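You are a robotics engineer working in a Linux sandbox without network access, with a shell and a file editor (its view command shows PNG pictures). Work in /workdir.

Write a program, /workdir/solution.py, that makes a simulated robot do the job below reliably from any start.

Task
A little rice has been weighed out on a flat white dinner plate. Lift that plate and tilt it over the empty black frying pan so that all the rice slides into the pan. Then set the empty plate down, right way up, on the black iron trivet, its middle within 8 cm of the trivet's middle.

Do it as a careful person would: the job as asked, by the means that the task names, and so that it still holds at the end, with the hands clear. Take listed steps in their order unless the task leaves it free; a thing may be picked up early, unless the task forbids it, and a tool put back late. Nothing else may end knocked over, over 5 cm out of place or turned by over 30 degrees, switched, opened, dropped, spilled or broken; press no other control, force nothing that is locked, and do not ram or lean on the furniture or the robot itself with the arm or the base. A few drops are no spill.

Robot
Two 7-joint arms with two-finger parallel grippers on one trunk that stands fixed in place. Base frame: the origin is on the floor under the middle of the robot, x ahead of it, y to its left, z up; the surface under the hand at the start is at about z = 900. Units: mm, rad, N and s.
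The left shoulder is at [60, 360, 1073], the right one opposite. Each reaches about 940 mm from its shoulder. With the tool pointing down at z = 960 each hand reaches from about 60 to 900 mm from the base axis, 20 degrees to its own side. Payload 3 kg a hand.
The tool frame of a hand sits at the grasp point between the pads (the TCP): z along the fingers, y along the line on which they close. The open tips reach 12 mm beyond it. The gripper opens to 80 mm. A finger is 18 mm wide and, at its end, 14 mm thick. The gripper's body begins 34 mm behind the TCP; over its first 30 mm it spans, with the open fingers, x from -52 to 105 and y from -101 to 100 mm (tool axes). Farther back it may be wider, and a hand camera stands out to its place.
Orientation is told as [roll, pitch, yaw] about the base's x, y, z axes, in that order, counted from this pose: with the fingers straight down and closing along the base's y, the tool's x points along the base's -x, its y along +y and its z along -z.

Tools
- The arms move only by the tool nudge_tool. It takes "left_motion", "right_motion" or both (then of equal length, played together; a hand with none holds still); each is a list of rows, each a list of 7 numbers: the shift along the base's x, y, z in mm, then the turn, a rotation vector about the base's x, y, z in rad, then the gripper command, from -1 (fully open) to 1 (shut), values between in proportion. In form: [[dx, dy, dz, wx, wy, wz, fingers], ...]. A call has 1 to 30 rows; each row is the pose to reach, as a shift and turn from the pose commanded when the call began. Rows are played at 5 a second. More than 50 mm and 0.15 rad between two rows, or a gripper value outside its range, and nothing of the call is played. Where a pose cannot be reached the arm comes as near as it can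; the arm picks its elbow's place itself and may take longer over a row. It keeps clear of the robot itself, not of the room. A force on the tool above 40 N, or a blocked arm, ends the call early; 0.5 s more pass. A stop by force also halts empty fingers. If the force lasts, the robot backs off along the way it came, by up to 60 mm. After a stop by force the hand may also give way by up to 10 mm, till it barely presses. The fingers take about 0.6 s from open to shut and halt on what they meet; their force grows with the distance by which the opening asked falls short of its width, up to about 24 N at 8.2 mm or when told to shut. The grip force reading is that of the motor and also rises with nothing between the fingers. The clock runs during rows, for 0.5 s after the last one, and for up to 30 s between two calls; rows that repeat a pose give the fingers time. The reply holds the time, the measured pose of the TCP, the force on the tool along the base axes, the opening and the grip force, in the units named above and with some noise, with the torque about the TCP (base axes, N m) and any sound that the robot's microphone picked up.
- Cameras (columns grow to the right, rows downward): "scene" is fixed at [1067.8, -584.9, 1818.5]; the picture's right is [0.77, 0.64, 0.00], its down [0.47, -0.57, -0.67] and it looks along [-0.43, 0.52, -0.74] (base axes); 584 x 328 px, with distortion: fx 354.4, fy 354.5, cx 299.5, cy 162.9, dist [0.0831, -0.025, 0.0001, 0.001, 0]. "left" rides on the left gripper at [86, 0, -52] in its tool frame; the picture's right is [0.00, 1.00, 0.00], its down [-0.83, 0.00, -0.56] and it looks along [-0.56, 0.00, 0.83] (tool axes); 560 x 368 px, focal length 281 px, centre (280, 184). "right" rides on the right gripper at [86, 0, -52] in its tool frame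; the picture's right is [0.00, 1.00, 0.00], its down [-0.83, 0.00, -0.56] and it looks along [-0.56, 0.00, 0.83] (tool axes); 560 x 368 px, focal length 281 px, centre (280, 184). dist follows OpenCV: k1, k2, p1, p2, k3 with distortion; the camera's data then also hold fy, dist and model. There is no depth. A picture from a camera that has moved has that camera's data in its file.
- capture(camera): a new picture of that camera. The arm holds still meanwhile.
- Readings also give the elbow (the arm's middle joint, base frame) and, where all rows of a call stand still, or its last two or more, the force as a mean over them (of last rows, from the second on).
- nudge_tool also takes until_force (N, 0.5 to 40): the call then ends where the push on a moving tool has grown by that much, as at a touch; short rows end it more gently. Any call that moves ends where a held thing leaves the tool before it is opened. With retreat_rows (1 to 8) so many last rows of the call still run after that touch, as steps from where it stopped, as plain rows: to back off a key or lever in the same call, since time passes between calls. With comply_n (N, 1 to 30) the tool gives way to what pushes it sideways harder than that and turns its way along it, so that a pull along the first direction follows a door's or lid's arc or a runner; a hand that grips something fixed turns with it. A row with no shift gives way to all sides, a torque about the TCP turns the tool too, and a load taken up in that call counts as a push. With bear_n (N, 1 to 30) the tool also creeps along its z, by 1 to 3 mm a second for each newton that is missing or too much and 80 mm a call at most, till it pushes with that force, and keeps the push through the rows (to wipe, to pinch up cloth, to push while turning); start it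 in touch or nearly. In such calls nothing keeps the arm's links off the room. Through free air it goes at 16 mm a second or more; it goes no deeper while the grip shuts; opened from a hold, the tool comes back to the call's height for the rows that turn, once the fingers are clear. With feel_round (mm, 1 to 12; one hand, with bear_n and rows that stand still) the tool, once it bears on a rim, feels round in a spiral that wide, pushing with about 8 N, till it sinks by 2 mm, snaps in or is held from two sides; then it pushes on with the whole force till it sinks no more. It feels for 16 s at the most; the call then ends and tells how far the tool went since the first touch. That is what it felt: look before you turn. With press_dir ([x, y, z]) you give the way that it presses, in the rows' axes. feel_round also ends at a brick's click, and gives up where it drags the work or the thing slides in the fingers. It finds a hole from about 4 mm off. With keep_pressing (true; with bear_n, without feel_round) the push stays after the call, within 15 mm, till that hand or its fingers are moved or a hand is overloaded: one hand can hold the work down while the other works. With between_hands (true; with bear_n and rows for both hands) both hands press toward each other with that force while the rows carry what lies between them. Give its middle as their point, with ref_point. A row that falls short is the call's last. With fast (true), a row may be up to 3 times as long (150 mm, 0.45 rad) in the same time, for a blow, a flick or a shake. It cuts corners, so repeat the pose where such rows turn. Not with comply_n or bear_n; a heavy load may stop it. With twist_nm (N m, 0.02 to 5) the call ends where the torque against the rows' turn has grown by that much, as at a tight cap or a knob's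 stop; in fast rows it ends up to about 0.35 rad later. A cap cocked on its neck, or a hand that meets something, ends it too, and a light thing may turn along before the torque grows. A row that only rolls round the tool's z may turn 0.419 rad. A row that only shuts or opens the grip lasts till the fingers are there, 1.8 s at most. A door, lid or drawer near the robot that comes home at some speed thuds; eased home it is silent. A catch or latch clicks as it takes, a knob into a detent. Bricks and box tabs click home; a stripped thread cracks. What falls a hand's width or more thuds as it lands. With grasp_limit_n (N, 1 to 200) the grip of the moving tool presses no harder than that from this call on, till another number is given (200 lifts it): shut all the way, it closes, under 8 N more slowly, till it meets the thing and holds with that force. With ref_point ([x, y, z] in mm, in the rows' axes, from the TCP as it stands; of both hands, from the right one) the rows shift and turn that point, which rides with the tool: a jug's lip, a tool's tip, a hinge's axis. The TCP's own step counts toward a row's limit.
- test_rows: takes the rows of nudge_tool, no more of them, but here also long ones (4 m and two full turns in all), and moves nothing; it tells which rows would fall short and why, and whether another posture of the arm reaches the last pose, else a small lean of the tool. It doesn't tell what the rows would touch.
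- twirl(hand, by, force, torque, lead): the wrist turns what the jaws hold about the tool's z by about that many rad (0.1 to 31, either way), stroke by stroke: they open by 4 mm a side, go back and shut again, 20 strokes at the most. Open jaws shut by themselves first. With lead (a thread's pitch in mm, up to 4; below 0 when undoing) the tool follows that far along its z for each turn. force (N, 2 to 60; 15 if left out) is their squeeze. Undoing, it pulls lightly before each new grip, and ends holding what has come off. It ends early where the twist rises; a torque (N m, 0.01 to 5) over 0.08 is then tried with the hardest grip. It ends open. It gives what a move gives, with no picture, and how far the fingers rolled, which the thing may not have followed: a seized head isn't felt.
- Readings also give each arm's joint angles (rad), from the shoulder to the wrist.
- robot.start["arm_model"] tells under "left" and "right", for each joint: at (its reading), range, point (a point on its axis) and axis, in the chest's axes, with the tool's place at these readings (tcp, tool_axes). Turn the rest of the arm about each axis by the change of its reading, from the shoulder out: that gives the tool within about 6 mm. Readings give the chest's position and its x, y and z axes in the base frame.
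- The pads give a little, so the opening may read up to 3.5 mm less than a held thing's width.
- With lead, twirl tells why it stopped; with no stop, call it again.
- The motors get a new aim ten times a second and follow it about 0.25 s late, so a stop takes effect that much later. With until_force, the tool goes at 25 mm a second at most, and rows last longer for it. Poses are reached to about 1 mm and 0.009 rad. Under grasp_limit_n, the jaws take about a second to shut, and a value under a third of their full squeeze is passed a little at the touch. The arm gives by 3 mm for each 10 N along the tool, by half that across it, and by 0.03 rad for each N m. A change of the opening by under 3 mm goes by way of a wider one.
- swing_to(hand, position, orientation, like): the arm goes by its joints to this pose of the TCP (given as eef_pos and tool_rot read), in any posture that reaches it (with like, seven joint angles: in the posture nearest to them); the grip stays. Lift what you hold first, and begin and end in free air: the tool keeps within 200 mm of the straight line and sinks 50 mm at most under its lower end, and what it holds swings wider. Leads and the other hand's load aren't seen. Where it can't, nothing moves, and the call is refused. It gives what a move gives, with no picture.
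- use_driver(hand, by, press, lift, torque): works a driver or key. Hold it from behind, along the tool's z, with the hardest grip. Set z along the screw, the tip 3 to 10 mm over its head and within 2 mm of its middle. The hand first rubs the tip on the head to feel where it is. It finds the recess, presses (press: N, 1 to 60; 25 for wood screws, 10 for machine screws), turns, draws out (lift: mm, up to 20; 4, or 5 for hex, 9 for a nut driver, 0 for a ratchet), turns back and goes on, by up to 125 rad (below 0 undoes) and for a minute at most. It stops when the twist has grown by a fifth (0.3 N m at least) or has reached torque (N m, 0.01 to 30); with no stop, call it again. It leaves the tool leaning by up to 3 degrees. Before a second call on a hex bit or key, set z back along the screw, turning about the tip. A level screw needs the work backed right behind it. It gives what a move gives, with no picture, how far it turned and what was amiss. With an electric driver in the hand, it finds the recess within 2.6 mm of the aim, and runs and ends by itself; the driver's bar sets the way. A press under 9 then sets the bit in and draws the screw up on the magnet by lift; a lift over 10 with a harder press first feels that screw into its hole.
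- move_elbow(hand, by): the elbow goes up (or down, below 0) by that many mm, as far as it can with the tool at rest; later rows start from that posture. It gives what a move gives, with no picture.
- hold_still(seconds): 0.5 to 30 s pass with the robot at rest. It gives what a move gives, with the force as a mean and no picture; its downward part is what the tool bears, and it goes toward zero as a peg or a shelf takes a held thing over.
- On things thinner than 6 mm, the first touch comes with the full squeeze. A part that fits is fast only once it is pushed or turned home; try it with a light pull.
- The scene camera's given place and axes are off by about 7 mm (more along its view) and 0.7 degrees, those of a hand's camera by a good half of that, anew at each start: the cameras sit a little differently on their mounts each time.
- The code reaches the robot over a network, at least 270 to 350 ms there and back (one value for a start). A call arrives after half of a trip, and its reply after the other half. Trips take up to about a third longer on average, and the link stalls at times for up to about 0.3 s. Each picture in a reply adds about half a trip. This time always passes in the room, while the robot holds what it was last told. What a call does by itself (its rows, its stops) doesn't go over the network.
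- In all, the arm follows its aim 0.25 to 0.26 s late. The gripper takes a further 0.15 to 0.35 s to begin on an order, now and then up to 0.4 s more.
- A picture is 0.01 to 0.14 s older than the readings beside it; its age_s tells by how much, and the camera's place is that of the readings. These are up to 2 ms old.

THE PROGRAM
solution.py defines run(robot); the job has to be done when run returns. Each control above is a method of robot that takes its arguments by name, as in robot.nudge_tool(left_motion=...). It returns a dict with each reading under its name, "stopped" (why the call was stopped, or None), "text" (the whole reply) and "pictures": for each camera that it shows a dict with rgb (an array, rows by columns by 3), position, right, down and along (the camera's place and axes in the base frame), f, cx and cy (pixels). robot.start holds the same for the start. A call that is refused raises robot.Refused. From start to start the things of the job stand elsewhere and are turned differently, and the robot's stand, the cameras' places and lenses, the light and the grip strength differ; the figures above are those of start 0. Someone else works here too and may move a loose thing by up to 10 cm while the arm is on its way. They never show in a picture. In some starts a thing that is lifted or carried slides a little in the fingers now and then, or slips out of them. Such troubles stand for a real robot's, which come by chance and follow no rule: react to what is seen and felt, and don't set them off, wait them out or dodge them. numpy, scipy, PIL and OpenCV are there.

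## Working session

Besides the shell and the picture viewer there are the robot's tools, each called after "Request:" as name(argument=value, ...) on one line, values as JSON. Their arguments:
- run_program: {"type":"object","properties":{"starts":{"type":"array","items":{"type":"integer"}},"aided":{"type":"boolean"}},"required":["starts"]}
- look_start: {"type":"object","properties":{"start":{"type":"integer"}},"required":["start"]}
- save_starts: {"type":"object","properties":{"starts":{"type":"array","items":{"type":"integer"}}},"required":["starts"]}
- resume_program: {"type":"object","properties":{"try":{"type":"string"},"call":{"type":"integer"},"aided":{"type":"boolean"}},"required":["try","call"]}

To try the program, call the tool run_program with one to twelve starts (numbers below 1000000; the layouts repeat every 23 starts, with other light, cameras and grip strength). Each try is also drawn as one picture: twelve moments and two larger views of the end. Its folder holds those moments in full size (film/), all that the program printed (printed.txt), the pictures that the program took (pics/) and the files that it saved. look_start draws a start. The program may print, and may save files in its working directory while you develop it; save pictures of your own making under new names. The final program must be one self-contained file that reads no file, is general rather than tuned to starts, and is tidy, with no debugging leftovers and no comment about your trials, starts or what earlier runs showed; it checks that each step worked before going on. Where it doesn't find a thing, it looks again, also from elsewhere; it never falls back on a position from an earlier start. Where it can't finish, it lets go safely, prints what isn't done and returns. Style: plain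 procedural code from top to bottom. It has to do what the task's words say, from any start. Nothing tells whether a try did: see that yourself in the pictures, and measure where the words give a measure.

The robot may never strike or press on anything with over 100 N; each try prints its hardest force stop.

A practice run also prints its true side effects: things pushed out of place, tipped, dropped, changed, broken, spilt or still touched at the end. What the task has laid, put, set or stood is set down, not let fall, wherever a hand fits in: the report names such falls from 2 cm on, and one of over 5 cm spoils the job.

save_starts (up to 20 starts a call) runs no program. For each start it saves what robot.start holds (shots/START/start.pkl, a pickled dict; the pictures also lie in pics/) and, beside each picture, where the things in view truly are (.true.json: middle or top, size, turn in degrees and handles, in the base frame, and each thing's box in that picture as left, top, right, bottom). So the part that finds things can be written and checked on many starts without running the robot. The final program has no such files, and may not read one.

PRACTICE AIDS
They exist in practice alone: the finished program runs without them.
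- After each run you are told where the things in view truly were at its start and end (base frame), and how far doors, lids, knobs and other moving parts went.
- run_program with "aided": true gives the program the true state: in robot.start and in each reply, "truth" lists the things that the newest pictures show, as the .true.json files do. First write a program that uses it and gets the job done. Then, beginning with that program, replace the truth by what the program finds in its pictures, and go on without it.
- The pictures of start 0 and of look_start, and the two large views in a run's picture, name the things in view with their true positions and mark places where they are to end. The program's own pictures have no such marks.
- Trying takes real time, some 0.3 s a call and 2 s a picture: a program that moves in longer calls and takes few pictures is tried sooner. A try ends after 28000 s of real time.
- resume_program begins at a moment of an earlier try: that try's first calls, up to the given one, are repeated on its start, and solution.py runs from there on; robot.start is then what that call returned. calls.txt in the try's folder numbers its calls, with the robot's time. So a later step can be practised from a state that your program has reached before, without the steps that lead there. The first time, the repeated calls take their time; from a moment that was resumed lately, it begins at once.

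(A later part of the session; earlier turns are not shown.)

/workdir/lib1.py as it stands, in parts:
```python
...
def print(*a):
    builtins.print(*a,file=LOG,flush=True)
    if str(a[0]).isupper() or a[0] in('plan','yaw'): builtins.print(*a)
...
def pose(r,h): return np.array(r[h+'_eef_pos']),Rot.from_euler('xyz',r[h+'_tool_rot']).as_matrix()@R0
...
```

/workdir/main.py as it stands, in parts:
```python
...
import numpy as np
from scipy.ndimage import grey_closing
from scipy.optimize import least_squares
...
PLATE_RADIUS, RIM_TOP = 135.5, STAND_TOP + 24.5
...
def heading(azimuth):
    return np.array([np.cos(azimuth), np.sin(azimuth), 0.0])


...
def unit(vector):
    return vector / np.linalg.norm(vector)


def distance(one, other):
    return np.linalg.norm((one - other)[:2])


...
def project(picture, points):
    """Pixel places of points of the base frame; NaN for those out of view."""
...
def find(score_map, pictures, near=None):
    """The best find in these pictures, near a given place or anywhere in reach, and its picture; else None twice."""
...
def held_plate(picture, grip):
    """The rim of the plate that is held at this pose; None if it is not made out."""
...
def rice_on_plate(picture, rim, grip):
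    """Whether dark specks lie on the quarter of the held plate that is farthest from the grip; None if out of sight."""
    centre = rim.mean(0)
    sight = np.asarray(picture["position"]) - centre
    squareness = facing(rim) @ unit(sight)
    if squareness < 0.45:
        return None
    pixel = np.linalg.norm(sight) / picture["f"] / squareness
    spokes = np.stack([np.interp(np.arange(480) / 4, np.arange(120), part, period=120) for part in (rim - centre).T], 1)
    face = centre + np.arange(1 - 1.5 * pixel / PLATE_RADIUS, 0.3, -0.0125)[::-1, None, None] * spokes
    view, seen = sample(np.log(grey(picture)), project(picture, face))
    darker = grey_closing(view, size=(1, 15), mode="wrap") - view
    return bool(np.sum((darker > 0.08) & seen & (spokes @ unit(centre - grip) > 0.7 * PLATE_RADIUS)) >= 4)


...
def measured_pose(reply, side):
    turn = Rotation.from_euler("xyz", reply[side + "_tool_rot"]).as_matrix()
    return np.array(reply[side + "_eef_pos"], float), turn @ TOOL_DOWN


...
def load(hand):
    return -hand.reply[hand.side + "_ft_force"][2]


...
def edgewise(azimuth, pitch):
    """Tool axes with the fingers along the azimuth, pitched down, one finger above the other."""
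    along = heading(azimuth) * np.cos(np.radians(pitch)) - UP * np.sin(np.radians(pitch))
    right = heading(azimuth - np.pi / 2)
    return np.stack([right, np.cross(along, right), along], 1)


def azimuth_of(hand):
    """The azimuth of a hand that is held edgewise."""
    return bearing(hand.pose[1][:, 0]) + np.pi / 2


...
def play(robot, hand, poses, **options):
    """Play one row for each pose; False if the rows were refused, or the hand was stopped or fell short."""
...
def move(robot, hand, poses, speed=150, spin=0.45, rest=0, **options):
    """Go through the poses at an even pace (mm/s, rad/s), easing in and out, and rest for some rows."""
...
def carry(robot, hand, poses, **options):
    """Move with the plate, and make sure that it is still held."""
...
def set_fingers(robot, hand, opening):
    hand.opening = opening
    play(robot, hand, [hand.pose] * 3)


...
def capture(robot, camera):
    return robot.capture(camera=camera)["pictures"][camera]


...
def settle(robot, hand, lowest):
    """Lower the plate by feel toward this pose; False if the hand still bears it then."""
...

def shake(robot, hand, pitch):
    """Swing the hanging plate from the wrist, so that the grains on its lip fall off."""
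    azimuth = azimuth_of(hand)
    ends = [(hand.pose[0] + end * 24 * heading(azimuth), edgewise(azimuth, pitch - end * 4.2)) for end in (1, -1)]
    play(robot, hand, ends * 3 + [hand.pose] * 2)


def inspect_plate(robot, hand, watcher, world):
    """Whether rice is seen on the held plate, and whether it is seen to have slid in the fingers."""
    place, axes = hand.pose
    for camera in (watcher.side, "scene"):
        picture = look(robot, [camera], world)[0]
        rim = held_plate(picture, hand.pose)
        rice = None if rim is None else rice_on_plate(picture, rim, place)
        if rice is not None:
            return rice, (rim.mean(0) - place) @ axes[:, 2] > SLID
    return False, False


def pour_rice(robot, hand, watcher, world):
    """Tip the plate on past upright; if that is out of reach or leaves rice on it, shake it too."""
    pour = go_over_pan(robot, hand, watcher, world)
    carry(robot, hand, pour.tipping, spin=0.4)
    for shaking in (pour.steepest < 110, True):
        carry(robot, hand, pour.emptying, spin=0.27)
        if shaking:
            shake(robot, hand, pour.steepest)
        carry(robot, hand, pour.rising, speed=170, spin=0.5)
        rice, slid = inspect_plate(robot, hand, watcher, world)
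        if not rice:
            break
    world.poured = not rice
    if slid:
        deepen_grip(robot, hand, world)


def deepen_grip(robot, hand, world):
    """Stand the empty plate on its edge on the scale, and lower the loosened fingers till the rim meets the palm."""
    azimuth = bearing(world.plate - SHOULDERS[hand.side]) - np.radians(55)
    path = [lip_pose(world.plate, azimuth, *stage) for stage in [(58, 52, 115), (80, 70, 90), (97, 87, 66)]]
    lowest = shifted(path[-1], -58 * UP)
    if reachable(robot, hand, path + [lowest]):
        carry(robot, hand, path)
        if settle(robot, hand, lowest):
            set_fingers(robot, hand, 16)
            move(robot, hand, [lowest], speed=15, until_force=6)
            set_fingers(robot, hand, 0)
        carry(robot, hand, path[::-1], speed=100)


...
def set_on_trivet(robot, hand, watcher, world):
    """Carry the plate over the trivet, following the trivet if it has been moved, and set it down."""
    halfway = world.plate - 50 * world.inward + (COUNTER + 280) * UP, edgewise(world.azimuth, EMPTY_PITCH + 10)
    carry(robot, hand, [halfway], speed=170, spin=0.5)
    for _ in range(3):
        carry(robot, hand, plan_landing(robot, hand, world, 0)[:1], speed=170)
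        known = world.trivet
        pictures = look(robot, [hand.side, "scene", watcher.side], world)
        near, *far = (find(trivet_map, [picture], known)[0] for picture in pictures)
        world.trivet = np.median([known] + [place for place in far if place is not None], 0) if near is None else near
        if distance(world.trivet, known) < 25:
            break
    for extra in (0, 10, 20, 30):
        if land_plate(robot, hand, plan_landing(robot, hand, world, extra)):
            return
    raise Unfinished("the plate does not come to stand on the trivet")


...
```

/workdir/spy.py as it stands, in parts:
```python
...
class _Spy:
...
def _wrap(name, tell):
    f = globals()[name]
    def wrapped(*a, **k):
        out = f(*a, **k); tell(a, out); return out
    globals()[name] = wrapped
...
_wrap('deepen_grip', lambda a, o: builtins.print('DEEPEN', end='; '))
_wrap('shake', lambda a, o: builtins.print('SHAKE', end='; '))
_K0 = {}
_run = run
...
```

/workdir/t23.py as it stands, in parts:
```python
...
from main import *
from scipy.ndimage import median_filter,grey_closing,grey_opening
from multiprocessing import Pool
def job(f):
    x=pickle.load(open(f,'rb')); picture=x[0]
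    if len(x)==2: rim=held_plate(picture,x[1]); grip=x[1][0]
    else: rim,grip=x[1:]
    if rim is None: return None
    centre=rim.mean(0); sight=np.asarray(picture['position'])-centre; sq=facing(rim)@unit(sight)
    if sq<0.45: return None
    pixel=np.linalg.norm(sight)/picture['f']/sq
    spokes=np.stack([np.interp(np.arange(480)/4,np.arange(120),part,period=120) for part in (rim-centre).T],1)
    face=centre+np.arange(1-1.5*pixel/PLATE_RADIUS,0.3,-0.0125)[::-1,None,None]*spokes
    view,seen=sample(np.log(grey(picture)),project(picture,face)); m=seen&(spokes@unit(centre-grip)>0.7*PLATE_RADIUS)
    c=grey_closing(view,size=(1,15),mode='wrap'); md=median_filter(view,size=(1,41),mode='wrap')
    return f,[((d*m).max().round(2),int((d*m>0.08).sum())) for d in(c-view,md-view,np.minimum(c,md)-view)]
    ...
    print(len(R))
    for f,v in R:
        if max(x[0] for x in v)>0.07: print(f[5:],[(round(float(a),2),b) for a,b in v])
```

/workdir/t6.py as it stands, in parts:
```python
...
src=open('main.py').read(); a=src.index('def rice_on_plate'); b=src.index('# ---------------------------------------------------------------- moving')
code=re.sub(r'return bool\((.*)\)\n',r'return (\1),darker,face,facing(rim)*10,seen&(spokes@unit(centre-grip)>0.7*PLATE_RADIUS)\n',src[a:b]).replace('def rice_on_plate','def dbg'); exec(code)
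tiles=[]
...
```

```bash
cd /workdir && cat > t24.py <<'EOF'
import sys,pickle
from main import *
from PIL import Image,ImageDraw
W=Image.new('RGB',(1500,220*((len(sys.argv)+1)//3)))
for j,f in enumerate(sys.argv[1:]):
    x=pickle.load(open(f,'rb')); pic=x[0]
    rim,grip=(held_plate(pic,x[1]),x[1][0]) if len(x)==2 else x[1:]
    c=rim.mean(0); u,v=project(pic,c+115*unit(c-grip)).astype(int)
    W.paste(Image.fromarray(pic['rgb']).crop((u-62,v-27,u+63,v+28)).resize((500,220),Image.BICUBIC),(500*(j%3),220*(j//3)))
    ImageDraw.Draw(W).text((500*(j%3)+3,220*(j//3)+205),f[5:],fill='red')
W.save('m0.png')
EOF
python t24.py runs/020_start35/rice_031_right.pkl runs/020_start36/rice_029_right.pkl runs/021_start28/rice_076_left.pkl runs/022_start42/rice_029_right.pkl runs/022_start44/rice_036_right.pkl runs/027_start126/rice_029_right.pkl runs/029_start129/rice_029_right.pkl runs/029_start135/rice_031_right.pkl runs/017_start19/rice_029_right.pkl
```

```text
(no output)
```

View /workdir/m0.png

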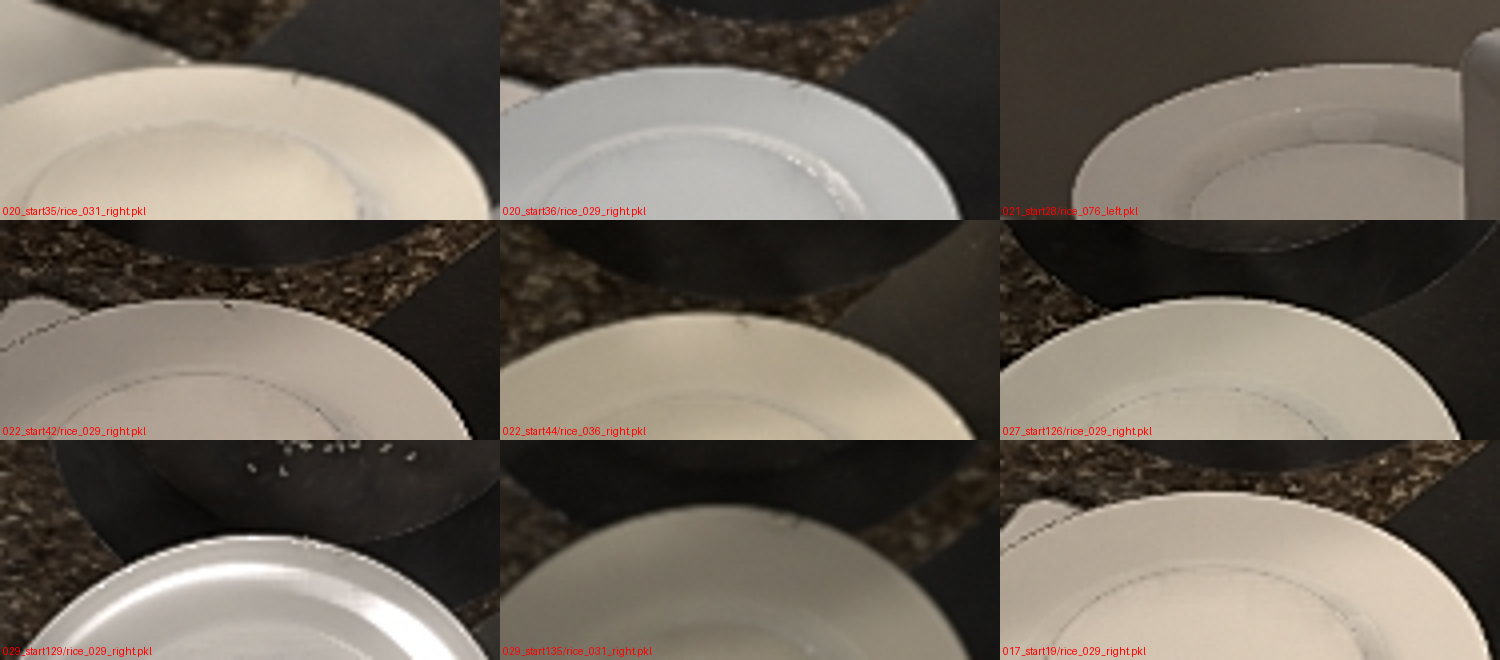

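```bash
cd /workdir && python - <<'EOF'
t=open('t23.py').read()
t=t.replace("np.arange(1-1.5*pixel/PLATE_RADIUS,0.3,-0.0125)","np.arange(1-MARG*pixel/PLATE_RADIUS,0.8,-0.0075)").replace("def job","import os; MARG=float(os.environ['M'])\ndef job")
t=t[:t.index("    for f,v in R:")]+"    R.sort(key=lambda r:-r[1][2][0]); print(' '.join(f\"{f[5:].replace('_start','_').replace('/rice','').replace('.pkl','')[:11]}:{v[0][0]:.2f}/{v[2][0]:.2f}\" for f,v in R[:26]))\n"
open('t25.py','w').write(t)
EOF
for m in 1.5 1.2 0.9; do echo M=$m; M=$m python t25.py 'runs/0*'; done
```

```text
M=1.5
79
027_129_029:0.43/0.42 028_129_017:0.27/0.27 022_42_029_:0.23/0.23 028_129_034:0.19/0.18 029_135_031:0.18/0.18 027_129_034:0.19/0.15 022_44_036_:0.14/0.13 029_129_029:0.14/0.13 020_35_031_:0.11/0.11 021_28_076_:0.11/0.10 020_36_029_:0.10/0.09 029_126_029:0.06/0.06 018_12_043_:0.10/0.04 019_24_030_:0.04/0.04 017_7_030_r:0.03/0.03 018_11_031_:0.03/0.03 018_16_030_:0.03/0.03 022_44_041_:0.04/0.03 026_100_029:0.03/0.03 026_109_031:0.03/0.03 027_123_029:0.03/0.03 027_125_031:0.03/0.03 028_129_021:0.06/0.03 028_129_026:0.04/0.03 029_120_032:0.03/0.03 029_122_033:0.06/0.03
M=1.2
79
027_129_029:0.43/0.42 028_129_017:0.36/0.36 022_42_029_:0.33/0.32 028_129_034:0.23/0.21 029_135_031:0.19/0.19 027_129_034:0.19/0.17 029_129_029:0.20/0.15 022_44_036_:0.16/0.14 020_35_031_:0.14/0.13 020_36_029_:0.13/0.12 021_28_076_:0.11/0.10 029_125_029:0.06/0.06 018_12_043_:0.16/0.05 028_129_026:0.06/0.05 028_129_030:0.06/0.05 029_120_032:0.06/0.05 029_122_033:0.10/0.05 029_126_029:0.05/0.05 019_24_030_:0.04/0.04 022_44_041_:0.04/0.04 028_129_021:0.06/0.04 029_129_034:0.07/0.04 016_1_027_r:0.03/0.03 016_30_037_:0.04/0.03 017_7_030_r:0.03/0.03 018_2_032_r:0.03/0.03
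M=0.9
79
027_129_029:0.44/0.43 028_129_017:0.43/0.39 022_42_029_:0.33/0.32 029_135_031:0.21/0.21 028_129_034:0.23/0.19 029_129_029:0.23/0.18 027_129_034:0.19/0.17 022_44_036_:0.15/0.15 020_35_031_:0.14/0.14 020_36_029_:0.14/0.13 021_28_076_:0.14/0.11 028_129_021:0.13/0.11 018_12_043_:0.20/0.10 027_122_033:0.11/0.10 019_17_031_:0.09/0.09 028_129_026:0.13/0.08 029_122_033:0.11/0.08 017_7_030_r:0.08/0.07 018_11_031_:0.08/0.07 018_16_030_:0.07/0.07 021_31_033_:0.07/0.07 028_129_030:0.14/0.07 029_126_029:0.10/0.07 029_129_034:0.13/0.07 016_1_027_r:0.06/0.06 019_12_029_:0.08/0.06
```

```bash
cd /workdir && sed -i 's/key=lambda r:-r\[1\]\[2\]\[0\]/key=lambda r:-r[1][1][0]/; s/{v\[0\]\[0\]:.2f}\//{v[1][0]:.2f}\//' t25.py && M=1.3 python t25.py 'runs/0*'; python - <<'EOF'
s=open('main.py').read()
def sub(a,b,new):
    global s
    i=s.index(a); j=s.index(b,i); s=s[:i]+new+s[j:]
def rep(a,b):
    global s
    assert s.count(a)==1,a
    s=s.replace(a,b)
rep("import grey_closing","import grey_closing, median_filter")
rep('''    """Whether dark specks lie on the quarter of the held plate that is farthest from the grip; None if out of sight."""''','''    """Whether dark specks lie on the lip, the part of the rim farthest from the grip; None if it is out of sight."""''')
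rep("np.arange(1 - 1.5 * pixel / PLATE_RADIUS, 0.3, -0.0125)[::-1, None, None] * spokes","np.arange(1 - 1.3 * pixel / PLATE_RADIUS, 0.8, -0.0075)[:, None, None] * spokes")
sub("    darker = grey_closing","\n\n\n# ---",'''    china = np.minimum(grey_closing(view, (1, 15), mode="wrap"), median_filter(view, (1, 41), mode="wrap"))
    return bool(np.any((view < china - 0.08) & seen & (spokes @ unit(centre - grip) > 0.7 * PLATE_RADIUS)))''')
sub('def shake','def inspect_plate','''def shake(robot, hand, pitch, strength):
    """Swing the hanging plate from the wrist, so that the grains on its lip fall off."""
    azimuth = azimuth_of(hand)
    ends = [(hand.pose[0] + end * 24 * heading(azimuth), edgewise(azimuth, pitch - end * 4.2))
            for end in (strength, -strength)]
    play(robot, hand, ends * 3 + [hand.pose] * 2)


''')
rep('''    """Tip the plate on past upright; if that is out of reach or leaves rice on it, shake it too."""''','''    """Tip the plate on past upright, shake off what clings, and look whether it is empty."""''')
rep('''    for shaking in (pour.steepest < 110, True):
        carry(robot, hand, pour.emptying, spin=0.27)
        if shaking:
            shake(robot, hand, pour.steepest)
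''','''    for strength in (0.65 if pour.steepest > 110 else 1.0, 1.0):
        carry(robot, hand, pour.emptying, spin=0.27)
        shake(robot, hand, pour.steepest, strength)
''')
rep('''        if settle(robot, hand, lowest):
            set_fingers(robot, hand, 16)
''','''        stands = not move(robot, hand, [lowest], speed=15, until_force=5)
        if stands:
            set_fingers(robot, hand, 16)
''')
rep('''        near, *far = (find(trivet_map, [picture], known)[0] for picture in pictures)
        world.trivet = np.median([known] + [place for place in far if place is not None], 0) if near is None else near
        if distance(world.trivet, known) < 25:''','''        places = [find(trivet_map, [picture], known)[0] for picture in pictures]
        world.trivet = np.median([known] + [place for place in places if place is not None], 0)
        if distance(world.trivet, known) < 18:''')
open('main.py','w').write(s)
t=open('t6.py').read()
t=t.replace("darker,face","china-view,face")
open('t6.py','w').write(t)
t=open('spy.py').read()
t=t.replace("_wrap('shake', lambda a, o: builtins.print('SHAKE', end='; '))\n","")
open('spy.py','w').write(t)
EOF
awk 'length>120{print FILENAME": "FNR}' main.py; python t6.py 'runs/029_*/rice*.pkl'; cat > x4.py <<'EOF'

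def run(robot):
    robot = _Spy(robot)
    hand = SimpleNamespace(side='left', pose=measured_pose(robot.start, 'left'), opening=0, reply=robot.start)
    world = SimpleNamespace(plate=np.array([675., 140, 0]), trims={})
    for _ in range(2):
        deepen_grip(robot, hand, world); capture(robot, 'right')
        carry(robot, hand, [(hand.pose[0], edgewise(azimuth_of(hand), 25))])
EOF
cat main.py spy.py x4.py > solution.py
```

```text
79
027_129_029:0.43/0.43 028_129_017:0.33/0.32 022_42_029_:0.30/0.30 029_135_031:0.21/0.19 028_129_034:0.20/0.20 027_129_034:0.16/0.16 022_44_036_:0.14/0.14 029_129_029:0.14/0.14 020_35_031_:0.13/0.13 020_36_029_:0.11/0.11 021_28_076_:0.10/0.10 018_12_043_:0.05/0.05 026_109_031:0.05/0.03 029_122_033:0.05/0.04 029_125_029:0.05/0.05 029_126_029:0.05/0.05 017_7_030_r:0.04/0.03 019_24_030_:0.04/0.03 028_129_021:0.04/0.04 028_129_026:0.04/0.04 029_120_032:0.04/0.04 029_129_034:0.04/0.04 018_16_030_:0.03/0.03 018_2_032_r:0.03/0.03 018_4_035_r:0.03/0.02 019_12_029_:0.03/0.03
runs/029_start120/rice_032_scene.pkl False 0.04 0 0 cos0.94 [ 4. -6.  7.]
runs/029_start122/rice_033_right.pkl False 0.04 0 0 cos0.98 [-2. -7.  6.]
runs/029_start125/rice_029_right.pkl False 0.05 0 0 cos0.98 [-2. -7.  6.]
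runs/029_start126/rice_029_right.pkl False 0.05 0 0 cos0.95 [-3. -7.  7.]
runs/029_start129/rice_029_right.pkl True 0.14 7 2 cos0.97 [-2. -9.  3.]
runs/029_start129/rice_034_right.pkl False 0.04 0 0 cos0.97 [-1. -9.  3.]
runs/029_start135/rice_031_right.pkl True 0.19 12 7 cos0.91 [-3. -6.  8.]
runs/029_start135/rice_036_right.pkl False 0.03 0 0 cos0.91 [-3. -6.  8.]
```

Request:
resume_program(try="029_start122", call=32, aided=true)

```text
start 122: the program ran to its end; ended at 112 s after 18 calls; force stops 0; side effects: dinner plate is still touched; picture: runs/030_start122/film.png
truly, at the start (base frame, mm): dinner plate middle [699.0, 79.0, 930.0], turned -135.0 degrees; frying pan middle [390.0, -280.0, 943.0], turned 143.0 degrees; trivet top [896.0, 312.0, 918.0], turned 116.0 degrees; kitchen scale middle [686.0, 92.0, 909.0], turned -135.0 degrees
truly, at the end (base frame, mm): dinner plate middle [657.0, 196.0, 1130.0], turned -165.0 degrees; frying pan middle [390.0, -280.0, 943.0], turned 143.0 degrees; trivet top [896.0, 312.0, 918.0], turned 116.0 degrees; kitchen scale tare button middle [586.0, 114.0, 919.0], slid to -0.0 (shut 0.0, open 2.0); kitchen scale middle [686.0, 92.0, 909.0], turned -135.0 degrees; trivet middle [896.0, 312.0, 909.0], turned 116.0 degrees
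truly, parts that move: left crockery cupboard door turns from 0 (shut) to 108 (open) degrees: 0 at the start, 0 to 0 on the way, 0 at the end; kitchen scale tare button slides from 0 (shut) to 2 (open) mm: -0 at the start, -0 to -0 on the way, -0 at the end
DEEPEN; DEEPEN;
```

```bash
cd /workdir && cut -c1-150 runs/030_start122/log.txt; python - <<'EOF'
s=open('main.py').read()
s=s.replace("import grey_closing, median_filter","import median_filter")
s=s.replace('''    china = np.minimum(grey_closing(view, (1, 15), mode="wrap"), median_filter(view, (1, 41), mode="wrap"))''','''    china = median_filter(view, (1, 41), mode="wrap")''')
open('main.py','w').write(s)
EOF
```

```text
  2 deepen_grip      t 73.7 [ 670.  156. 1203.] pit  97 Fz -6.4 T-0.01 w 1.6 f 21 | tilt 85 dist 123.1 side  0
  3 deepen_grip      t 77.1 [ 671.  157. 1173.] pit  97 Fz -7.4 T 0.02 w 1.6 f 21 | tilt 85 dist 123.4 side  1 stopped in row 12 (left hand): the forc
  4 deepen_grip      t 79.1 [ 671.  158. 1174.] pit  97 Fz  0.9 T 0.02 w16.2 f  0 | tilt 83 dist 124.6 side  4
  5 deepen_grip      t 81.0 [ 670.  158. 1164.] pit  97 Fz  0.5 T 0.01 w16.2 f  0 | tilt 83 dist 114.7 side  4 stopped in row 5 (left hand): the force
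  6 deepen_grip      t 82.9 [ 670.  158. 1164.] pit  97 Fz  0.3 T 0.07 w 2.9 f 21 | tilt 85 dist 114.8 side  4
  7 deepen_grip      t 86.7 [ 636.  285. 1198.] pit  58 Fz -6.3 T-0.33 w 2.9 f 20 | tilt 50 dist 114.5 side  5
  9 run              t 90.4 [ 635.  286. 1198.] pit  25 Fz -7.0 T-0.56 w 8.3 f 21 | tilt 34 dist 115.4 side  5
 11 deepen_grip      t 95.1 [ 670.  156. 1203.] pit  97 Fz -5.1 T 0.02 w 2.5 f 21 | tilt 86 dist 116.7 side  4
 12 deepen_grip      t 99.0 [ 671.  158. 1166.] pit  97 Fz -5.2 T 0.02 w 2.5 f 21 | tilt 85 dist 117.3 side  5 stopped in row 15 (left hand): the forc
 13 deepen_grip      t100.7 [ 670.  158. 1166.] pit  97 Fz  1.2 T-0.03 w15.6 f  0 | tilt 84 dist 117.6 side  4
 14 deepen_grip      t102.9 [ 670.  158. 1154.] pit  97 Fz -0.6 T 0.02 w15.6 f  0 | tilt 84 dist 105.2 side  3 stopped in row 7 (left hand): the force
 15 deepen_grip      t104.7 [ 670.  157. 1155.] pit  97 Fz  2.5 T-0.00 w 4.3 f 22 | tilt 85 dist 106.2 side  4
 16 deepen_grip      t108.6 [ 635.  285. 1197.] pit  58 Fz -5.8 T-0.39 w 3.2 f 21 | tilt 50 dist 113.1 side  3
 18 run              t112.1 [ 635.  285. 1198.] pit  25 Fz -6.0 T-0.53 w 8.1 f 21 | tilt 33 dist 113.7 side  3
```

View /workdir/runs/030_start122/film.png

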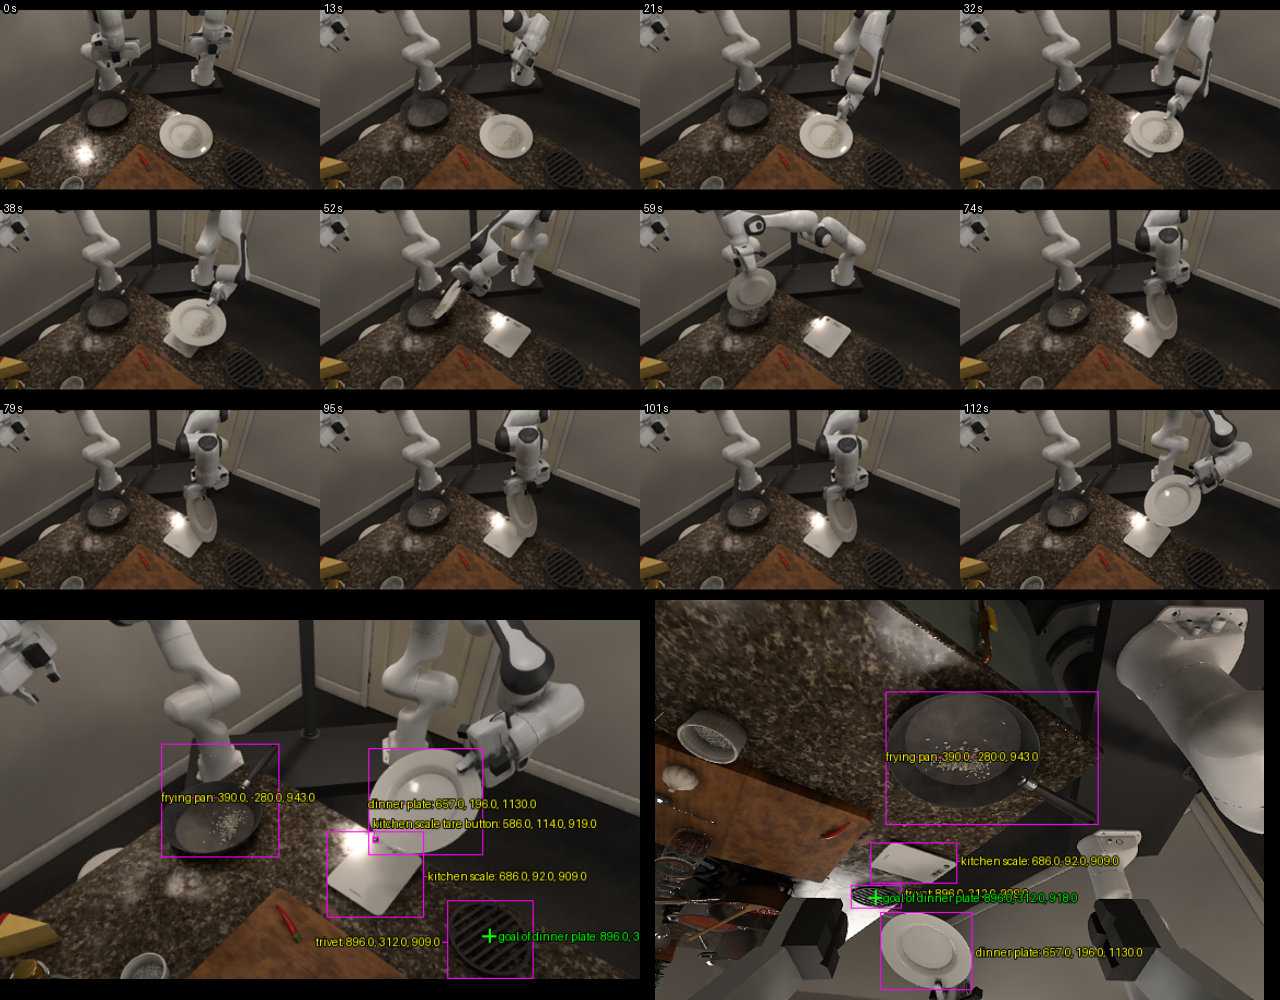

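```bash
cd /workdir && python - <<'EOF'
s=open('main.py').read()
s=s.replace("SHOULDERS[hand.side]) - np.radians(55)","SHOULDERS[hand.side]) - np.radians(70)")
s=s.replace("[(58, 52, 115), (80, 70, 90), (97, 87, 66)]","[(58, 52, 115), (85, 74, 85), (109, 97, 66)]")
s=s.replace("""        if stands:
            set_fingers(robot, hand, 16)""","""        if stands:
            set_fingers(robot, hand, 18)""")
open('main.py','w').write(s)
t=open('t6.py').read(); open('t6.py','w').write(t)
EOF
cat main.py spy.py x4.py > solution.py
```

```text
(no output)
```

Request:
resume_program(try="029_start122", call=32, aided=true)

```text
start 122: the program ran to its end; ended at 116 s after 18 calls; force stops 0; side effects: dinner plate is still touched; picture: runs/031_start122/film.png
truly, at the start (base frame, mm): dinner plate middle [699.0, 79.0, 930.0], turned -135.0 degrees; frying pan middle [390.0, -280.0, 943.0], turned 143.0 degrees; trivet top [896.0, 312.0, 918.0], turned 116.0 degrees; kitchen scale middle [686.0, 92.0, 909.0], turned -135.0 degrees
truly, at the end (base frame, mm): dinner plate middle [671.0, 202.0, 1139.0], turned -180.0 degrees; frying pan middle [390.0, -280.0, 943.0], turned 143.0 degrees; trivet top [896.0, 312.0, 918.0], turned 116.0 degrees; kitchen scale tare button middle [586.0, 114.0, 919.0], slid to -0.0 (shut 0.0, open 2.0); kitchen scale middle [686.0, 92.0, 909.0], turned -135.0 degrees; trivet middle [896.0, 312.0, 909.0], turned 116.0 degrees
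truly, parts that move: kitchen scale tare button slides from 0 (shut) to 2 (open) mm: -0 at the start, -0 to -0 on the way, -0 at the end
DEEPEN; DEEPEN;
```

```bash
cd /workdir && cut -c1-150 runs/031_start122/log.txt; sed -i 's/675., 140, 0/640., 172, 0/' x4.py; cat main.py spy.py x4.py > solution.py
```

```text
  2 deepen_grip      t 74.7 [ 676.  116. 1202.] pit 109 Fz -6.4 T 0.14 w 1.4 f 21 | tilt 95 dist 126.2 side  1
  3 deepen_grip      t 77.8 [ 675.  117. 1176.] pit 109 Fz -5.6 T 0.18 w 2.0 f 21 | tilt 95 dist 126.7 side  0 stopped in row 11 (left hand): the forc
  4 deepen_grip      t 79.8 [ 675.  117. 1176.] pit 109 Fz -0.2 T 0.01 w17.8 f  0 | tilt 94 dist 128.8 side  7
  5 deepen_grip      t 83.0 [ 675.  117. 1150.] pit 109 Fz  0.1 T-0.02 w17.8 f  0 | tilt 96 dist 100.5 side  6 stopped in row 11 (left hand): the forc
  6 deepen_grip      t 84.9 [ 675.  116. 1152.] pit 109 Fz  1.6 T-0.13 w 6.5 f 21 | tilt 97 dist 102.5 side  6
  7 deepen_grip      t 89.2 [ 675.  291. 1199.] pit  58 Fz -6.2 T-0.33 w 6.3 f 21 | tilt 50 dist 103.5 side  4
  9 run              t 92.8 [ 674.  290. 1199.] pit  25 Fz -5.9 T-0.50 w 8.3 f 21 | tilt 31 dist 107.5 side  5
 11 deepen_grip      t 98.2 [ 676.  117. 1203.] pit 109 Fz -5.7 T 0.11 w 3.3 f 21 | tilt 95 dist 108.6 side  5
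 12 deepen_grip      t102.6 [ 676.  116. 1159.] pit 109 Fz -5.9 T 0.07 w 3.3 f 22 | tilt 95 dist 108.7 side  6 stopped in row 18 (left hand): the forc
 13 deepen_grip      t104.4 [ 676.  116. 1159.] pit 109 Fz  0.5 T 0.02 w18.3 f  1 | tilt 94 dist 110.7 side  5
 14 deepen_grip      t106.1 [ 675.  117. 1154.] pit 109 Fz  1.2 T-0.01 w18.6 f  1 | tilt 94 dist 105.2 side  4 stopped in row 4 (left hand): the force
 15 deepen_grip      t107.9 [ 675.  117. 1155.] pit 109 Fz  2.9 T-0.03 w 4.4 f 21 | tilt 96 dist 104.8 side  4
 16 deepen_grip      t112.2 [ 675.  291. 1198.] pit  59 Fz -5.4 T-0.35 w 4.5 f 21 | tilt 50 dist 106.2 side  5
 18 run              t115.9 [ 674.  291. 1198.] pit  26 Fz -6.0 T-0.51 w 8.6 f 21 | tilt 30 dist 106.4 side  4
```

Request:
resume_program(try="029_start129", call=33, aided=true)

```text
start 129: the program crashed; ended at 129 s after 16 calls; force stops 0; side effects: dinner plate broken; dinner plate was dropped, not set down; picture: runs/032_start129/film.png
truly, at the start (base frame, mm): dinner plate middle [663.0, 115.0, 930.0], turned -135.0 degrees; frying pan middle [502.0, -247.0, 943.0], turned -33.0 degrees; trivet top [897.0, 322.0, 918.0], turned -145.0 degrees
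truly, at the end (base frame, mm): dinner plate middle [-12162.0, -23259.0, -59988.0], turned -119.0 degrees; frying pan middle [502.0, -247.0, 943.0], turned -33.0 degrees; trivet top [897.0, 322.0, 918.0], turned -145.0 degrees; kitchen scale middle [651.0, 127.0, 909.0], turned -135.0 degrees; trivet middle [897.0, 322.0, 909.0], turned -145.0 degrees
truly, parts that move: left crockery cupboard door turns from 0 (shut) to 108 (open) degrees: 0 at the start, 0 to 0 on the way, 0 at the end
DEEPEN; Traceback (most recent call last):
  File "<frozen runpy>", line 203, in _run_module_as_main
  File "<frozen runpy>", line 88, in _run_code
  File "solution.py", line 880, in run
    deepen_grip(robot, hand, world); capture(robot, 'right')
    ~~~~~~~~~~~^^^^^^^^^^^^^^^^^^^^
  File "solution.py", line 848, in wrapped
    out = f(*a, **k); tell(a, out); return out
  File "solution.py", line 707, in deepen_grip
    carry(robot, hand, path[::-1], speed=100)
    ~~~~~^^^^^^^^^^^^^^^^^^^^^^^^^^^^^^^^^^^^
  File "solution.py", line 400, in carry
    raise Slipped("the plate slipped out of the fingers")
<run_path>.Slipped: the plate slipped out of the fingers
```

```bash
cd /workdir && cut -c1-150 runs/032_start129/log.txt
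```

```text
  2 deepen_grip      t 91.1 [ 641.  151. 1202.] pit 109 Fz -5.1 T 0.18 w 1.7 f 44 | tilt 96 dist 123.3 side -1
  3 deepen_grip      t 94.6 [ 642.  148. 1173.] pit 109 Fz -5.8 T 0.18 w 1.8 f 44 | tilt 96 dist 123.3 side -2 stopped in row 13 (left hand): the forc
  4 deepen_grip      t 96.5 [ 642.  148. 1173.] pit 109 Fz  0.4 T 0.03 w17.8 f  0 | tilt 95 dist 124.7 side  1
  5 deepen_grip      t 99.5 [ 640.  150. 1151.] pit 109 Fz -0.3 T 0.02 w17.8 f  0 | tilt 99 dist 101.2 side  0 stopped in row 10 (left hand): the forc
  6 deepen_grip      t101.4 [ 641.  150. 1151.] pit 110 Fz  1.0 T-0.36 w 6.5 f 44 | tilt 98 dist 101.7 side  0
  7 deepen_grip      t105.8 [ 636.  322. 1199.] pit  58 Fz -6.3 T-0.43 w 4.9 f 44 | tilt 38 dist 101.5 side -0
  9 run              t109.5 [ 635.  321. 1198.] pit  25 Fz -6.3 T-0.60 w 4.1 f 44 | tilt 17 dist 106.3 side  1
 11 deepen_grip      t115.1 [ 642.  148. 1204.] pit 109 Fz -5.6 T 0.18 w 2.7 f 44 | tilt 97 dist 110.0 side  0
 12 deepen_grip      t119.5 [ 641.  148. 1160.] pit 109 Fz -5.7 T 0.12 w 3.1 f 44 | tilt 97 dist 109.9 side  0 stopped in row 17 (left hand): the forc
 13 deepen_grip      t121.4 [ 641.  148. 1160.] pit 109 Fz -0.4 T 0.03 w18.1 f  0 | tilt 99 dist 110.0 side  2
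 14 deepen_grip      t123.6 [ 641.  149. 1151.] pit 109 Fz  0.4 T 0.00 w18.1 f  0 | tilt 99 dist 100.8 side  3 stopped in row 6 (left hand): the force
 15 deepen_grip      t125.5 [ 641.  149. 1151.] pit 110 Fz  0.3 T-0.33 w 6.6 f 44 | tilt 97 dist 101.4 side  3
 16 deepen_grip      t129.2 [ 636.  300. 1203.] pit  67 Fz  0.4 T 0.09 w 0.0 f 34 | tilt 23 dist66806.7 side13538 heard: crash stopped in row 14 (left
```

```bash
cd /workdir && tail -12 runs/032_start129/log.txt | cut -c1-420 | head -3; ls runs/032_start129/film; tail -5 runs/032_start129/calls.txt; grep -l "crash\|dist *[0-9]\{4,\}" runs/*/log.txt; grep -h "heard" runs/*/log.txt | sed -E 's/.*(heard: [a-z, ]+).*/\1/' | cut -c1-24 | sort | uniq -c
```

```text
  3 deepen_grip      t 94.6 [ 642.  148. 1173.] pit 109 Fz -5.8 T 0.18 w 1.8 f 44 | tilt 96 dist 123.3 side -2 stopped in row 13 (left hand): the force on the tool changed by as much as was asked; the commanded pose now l
  4 deepen_grip      t 96.5 [ 642.  148. 1173.] pit 109 Fz  0.4 T 0.03 w17.8 f  0 | tilt 95 dist 124.7 side  1
  5 deepen_grip      t 99.5 [ 640.  150. 1151.] pit 109 Fz -0.3 T 0.02 w17.8 f  0 | tilt 99 dist 101.2 side  0 stopped in row 10 (left hand): the force on the tool changed by as much as was asked; the commanded pose now l
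00_0s.png
01_14s.png
02_20s.png
03_33s.png
04_46s.png
05_63s.png
06_68s.png
07_84s.png
08_97s.png
09_115s.png
10_121s.png
11_129s.png
45 119.5 s nudge_tool
46 121.4 s nudge_tool
47 123.6 s nudge_tool
48 125.5 s nudge_tool
49 129.2 s nudge_tool
runs/032_start129/log.txt
      3 heard: click
      4 heard: click stopped in 
      1 heard: crash stopped in 
```

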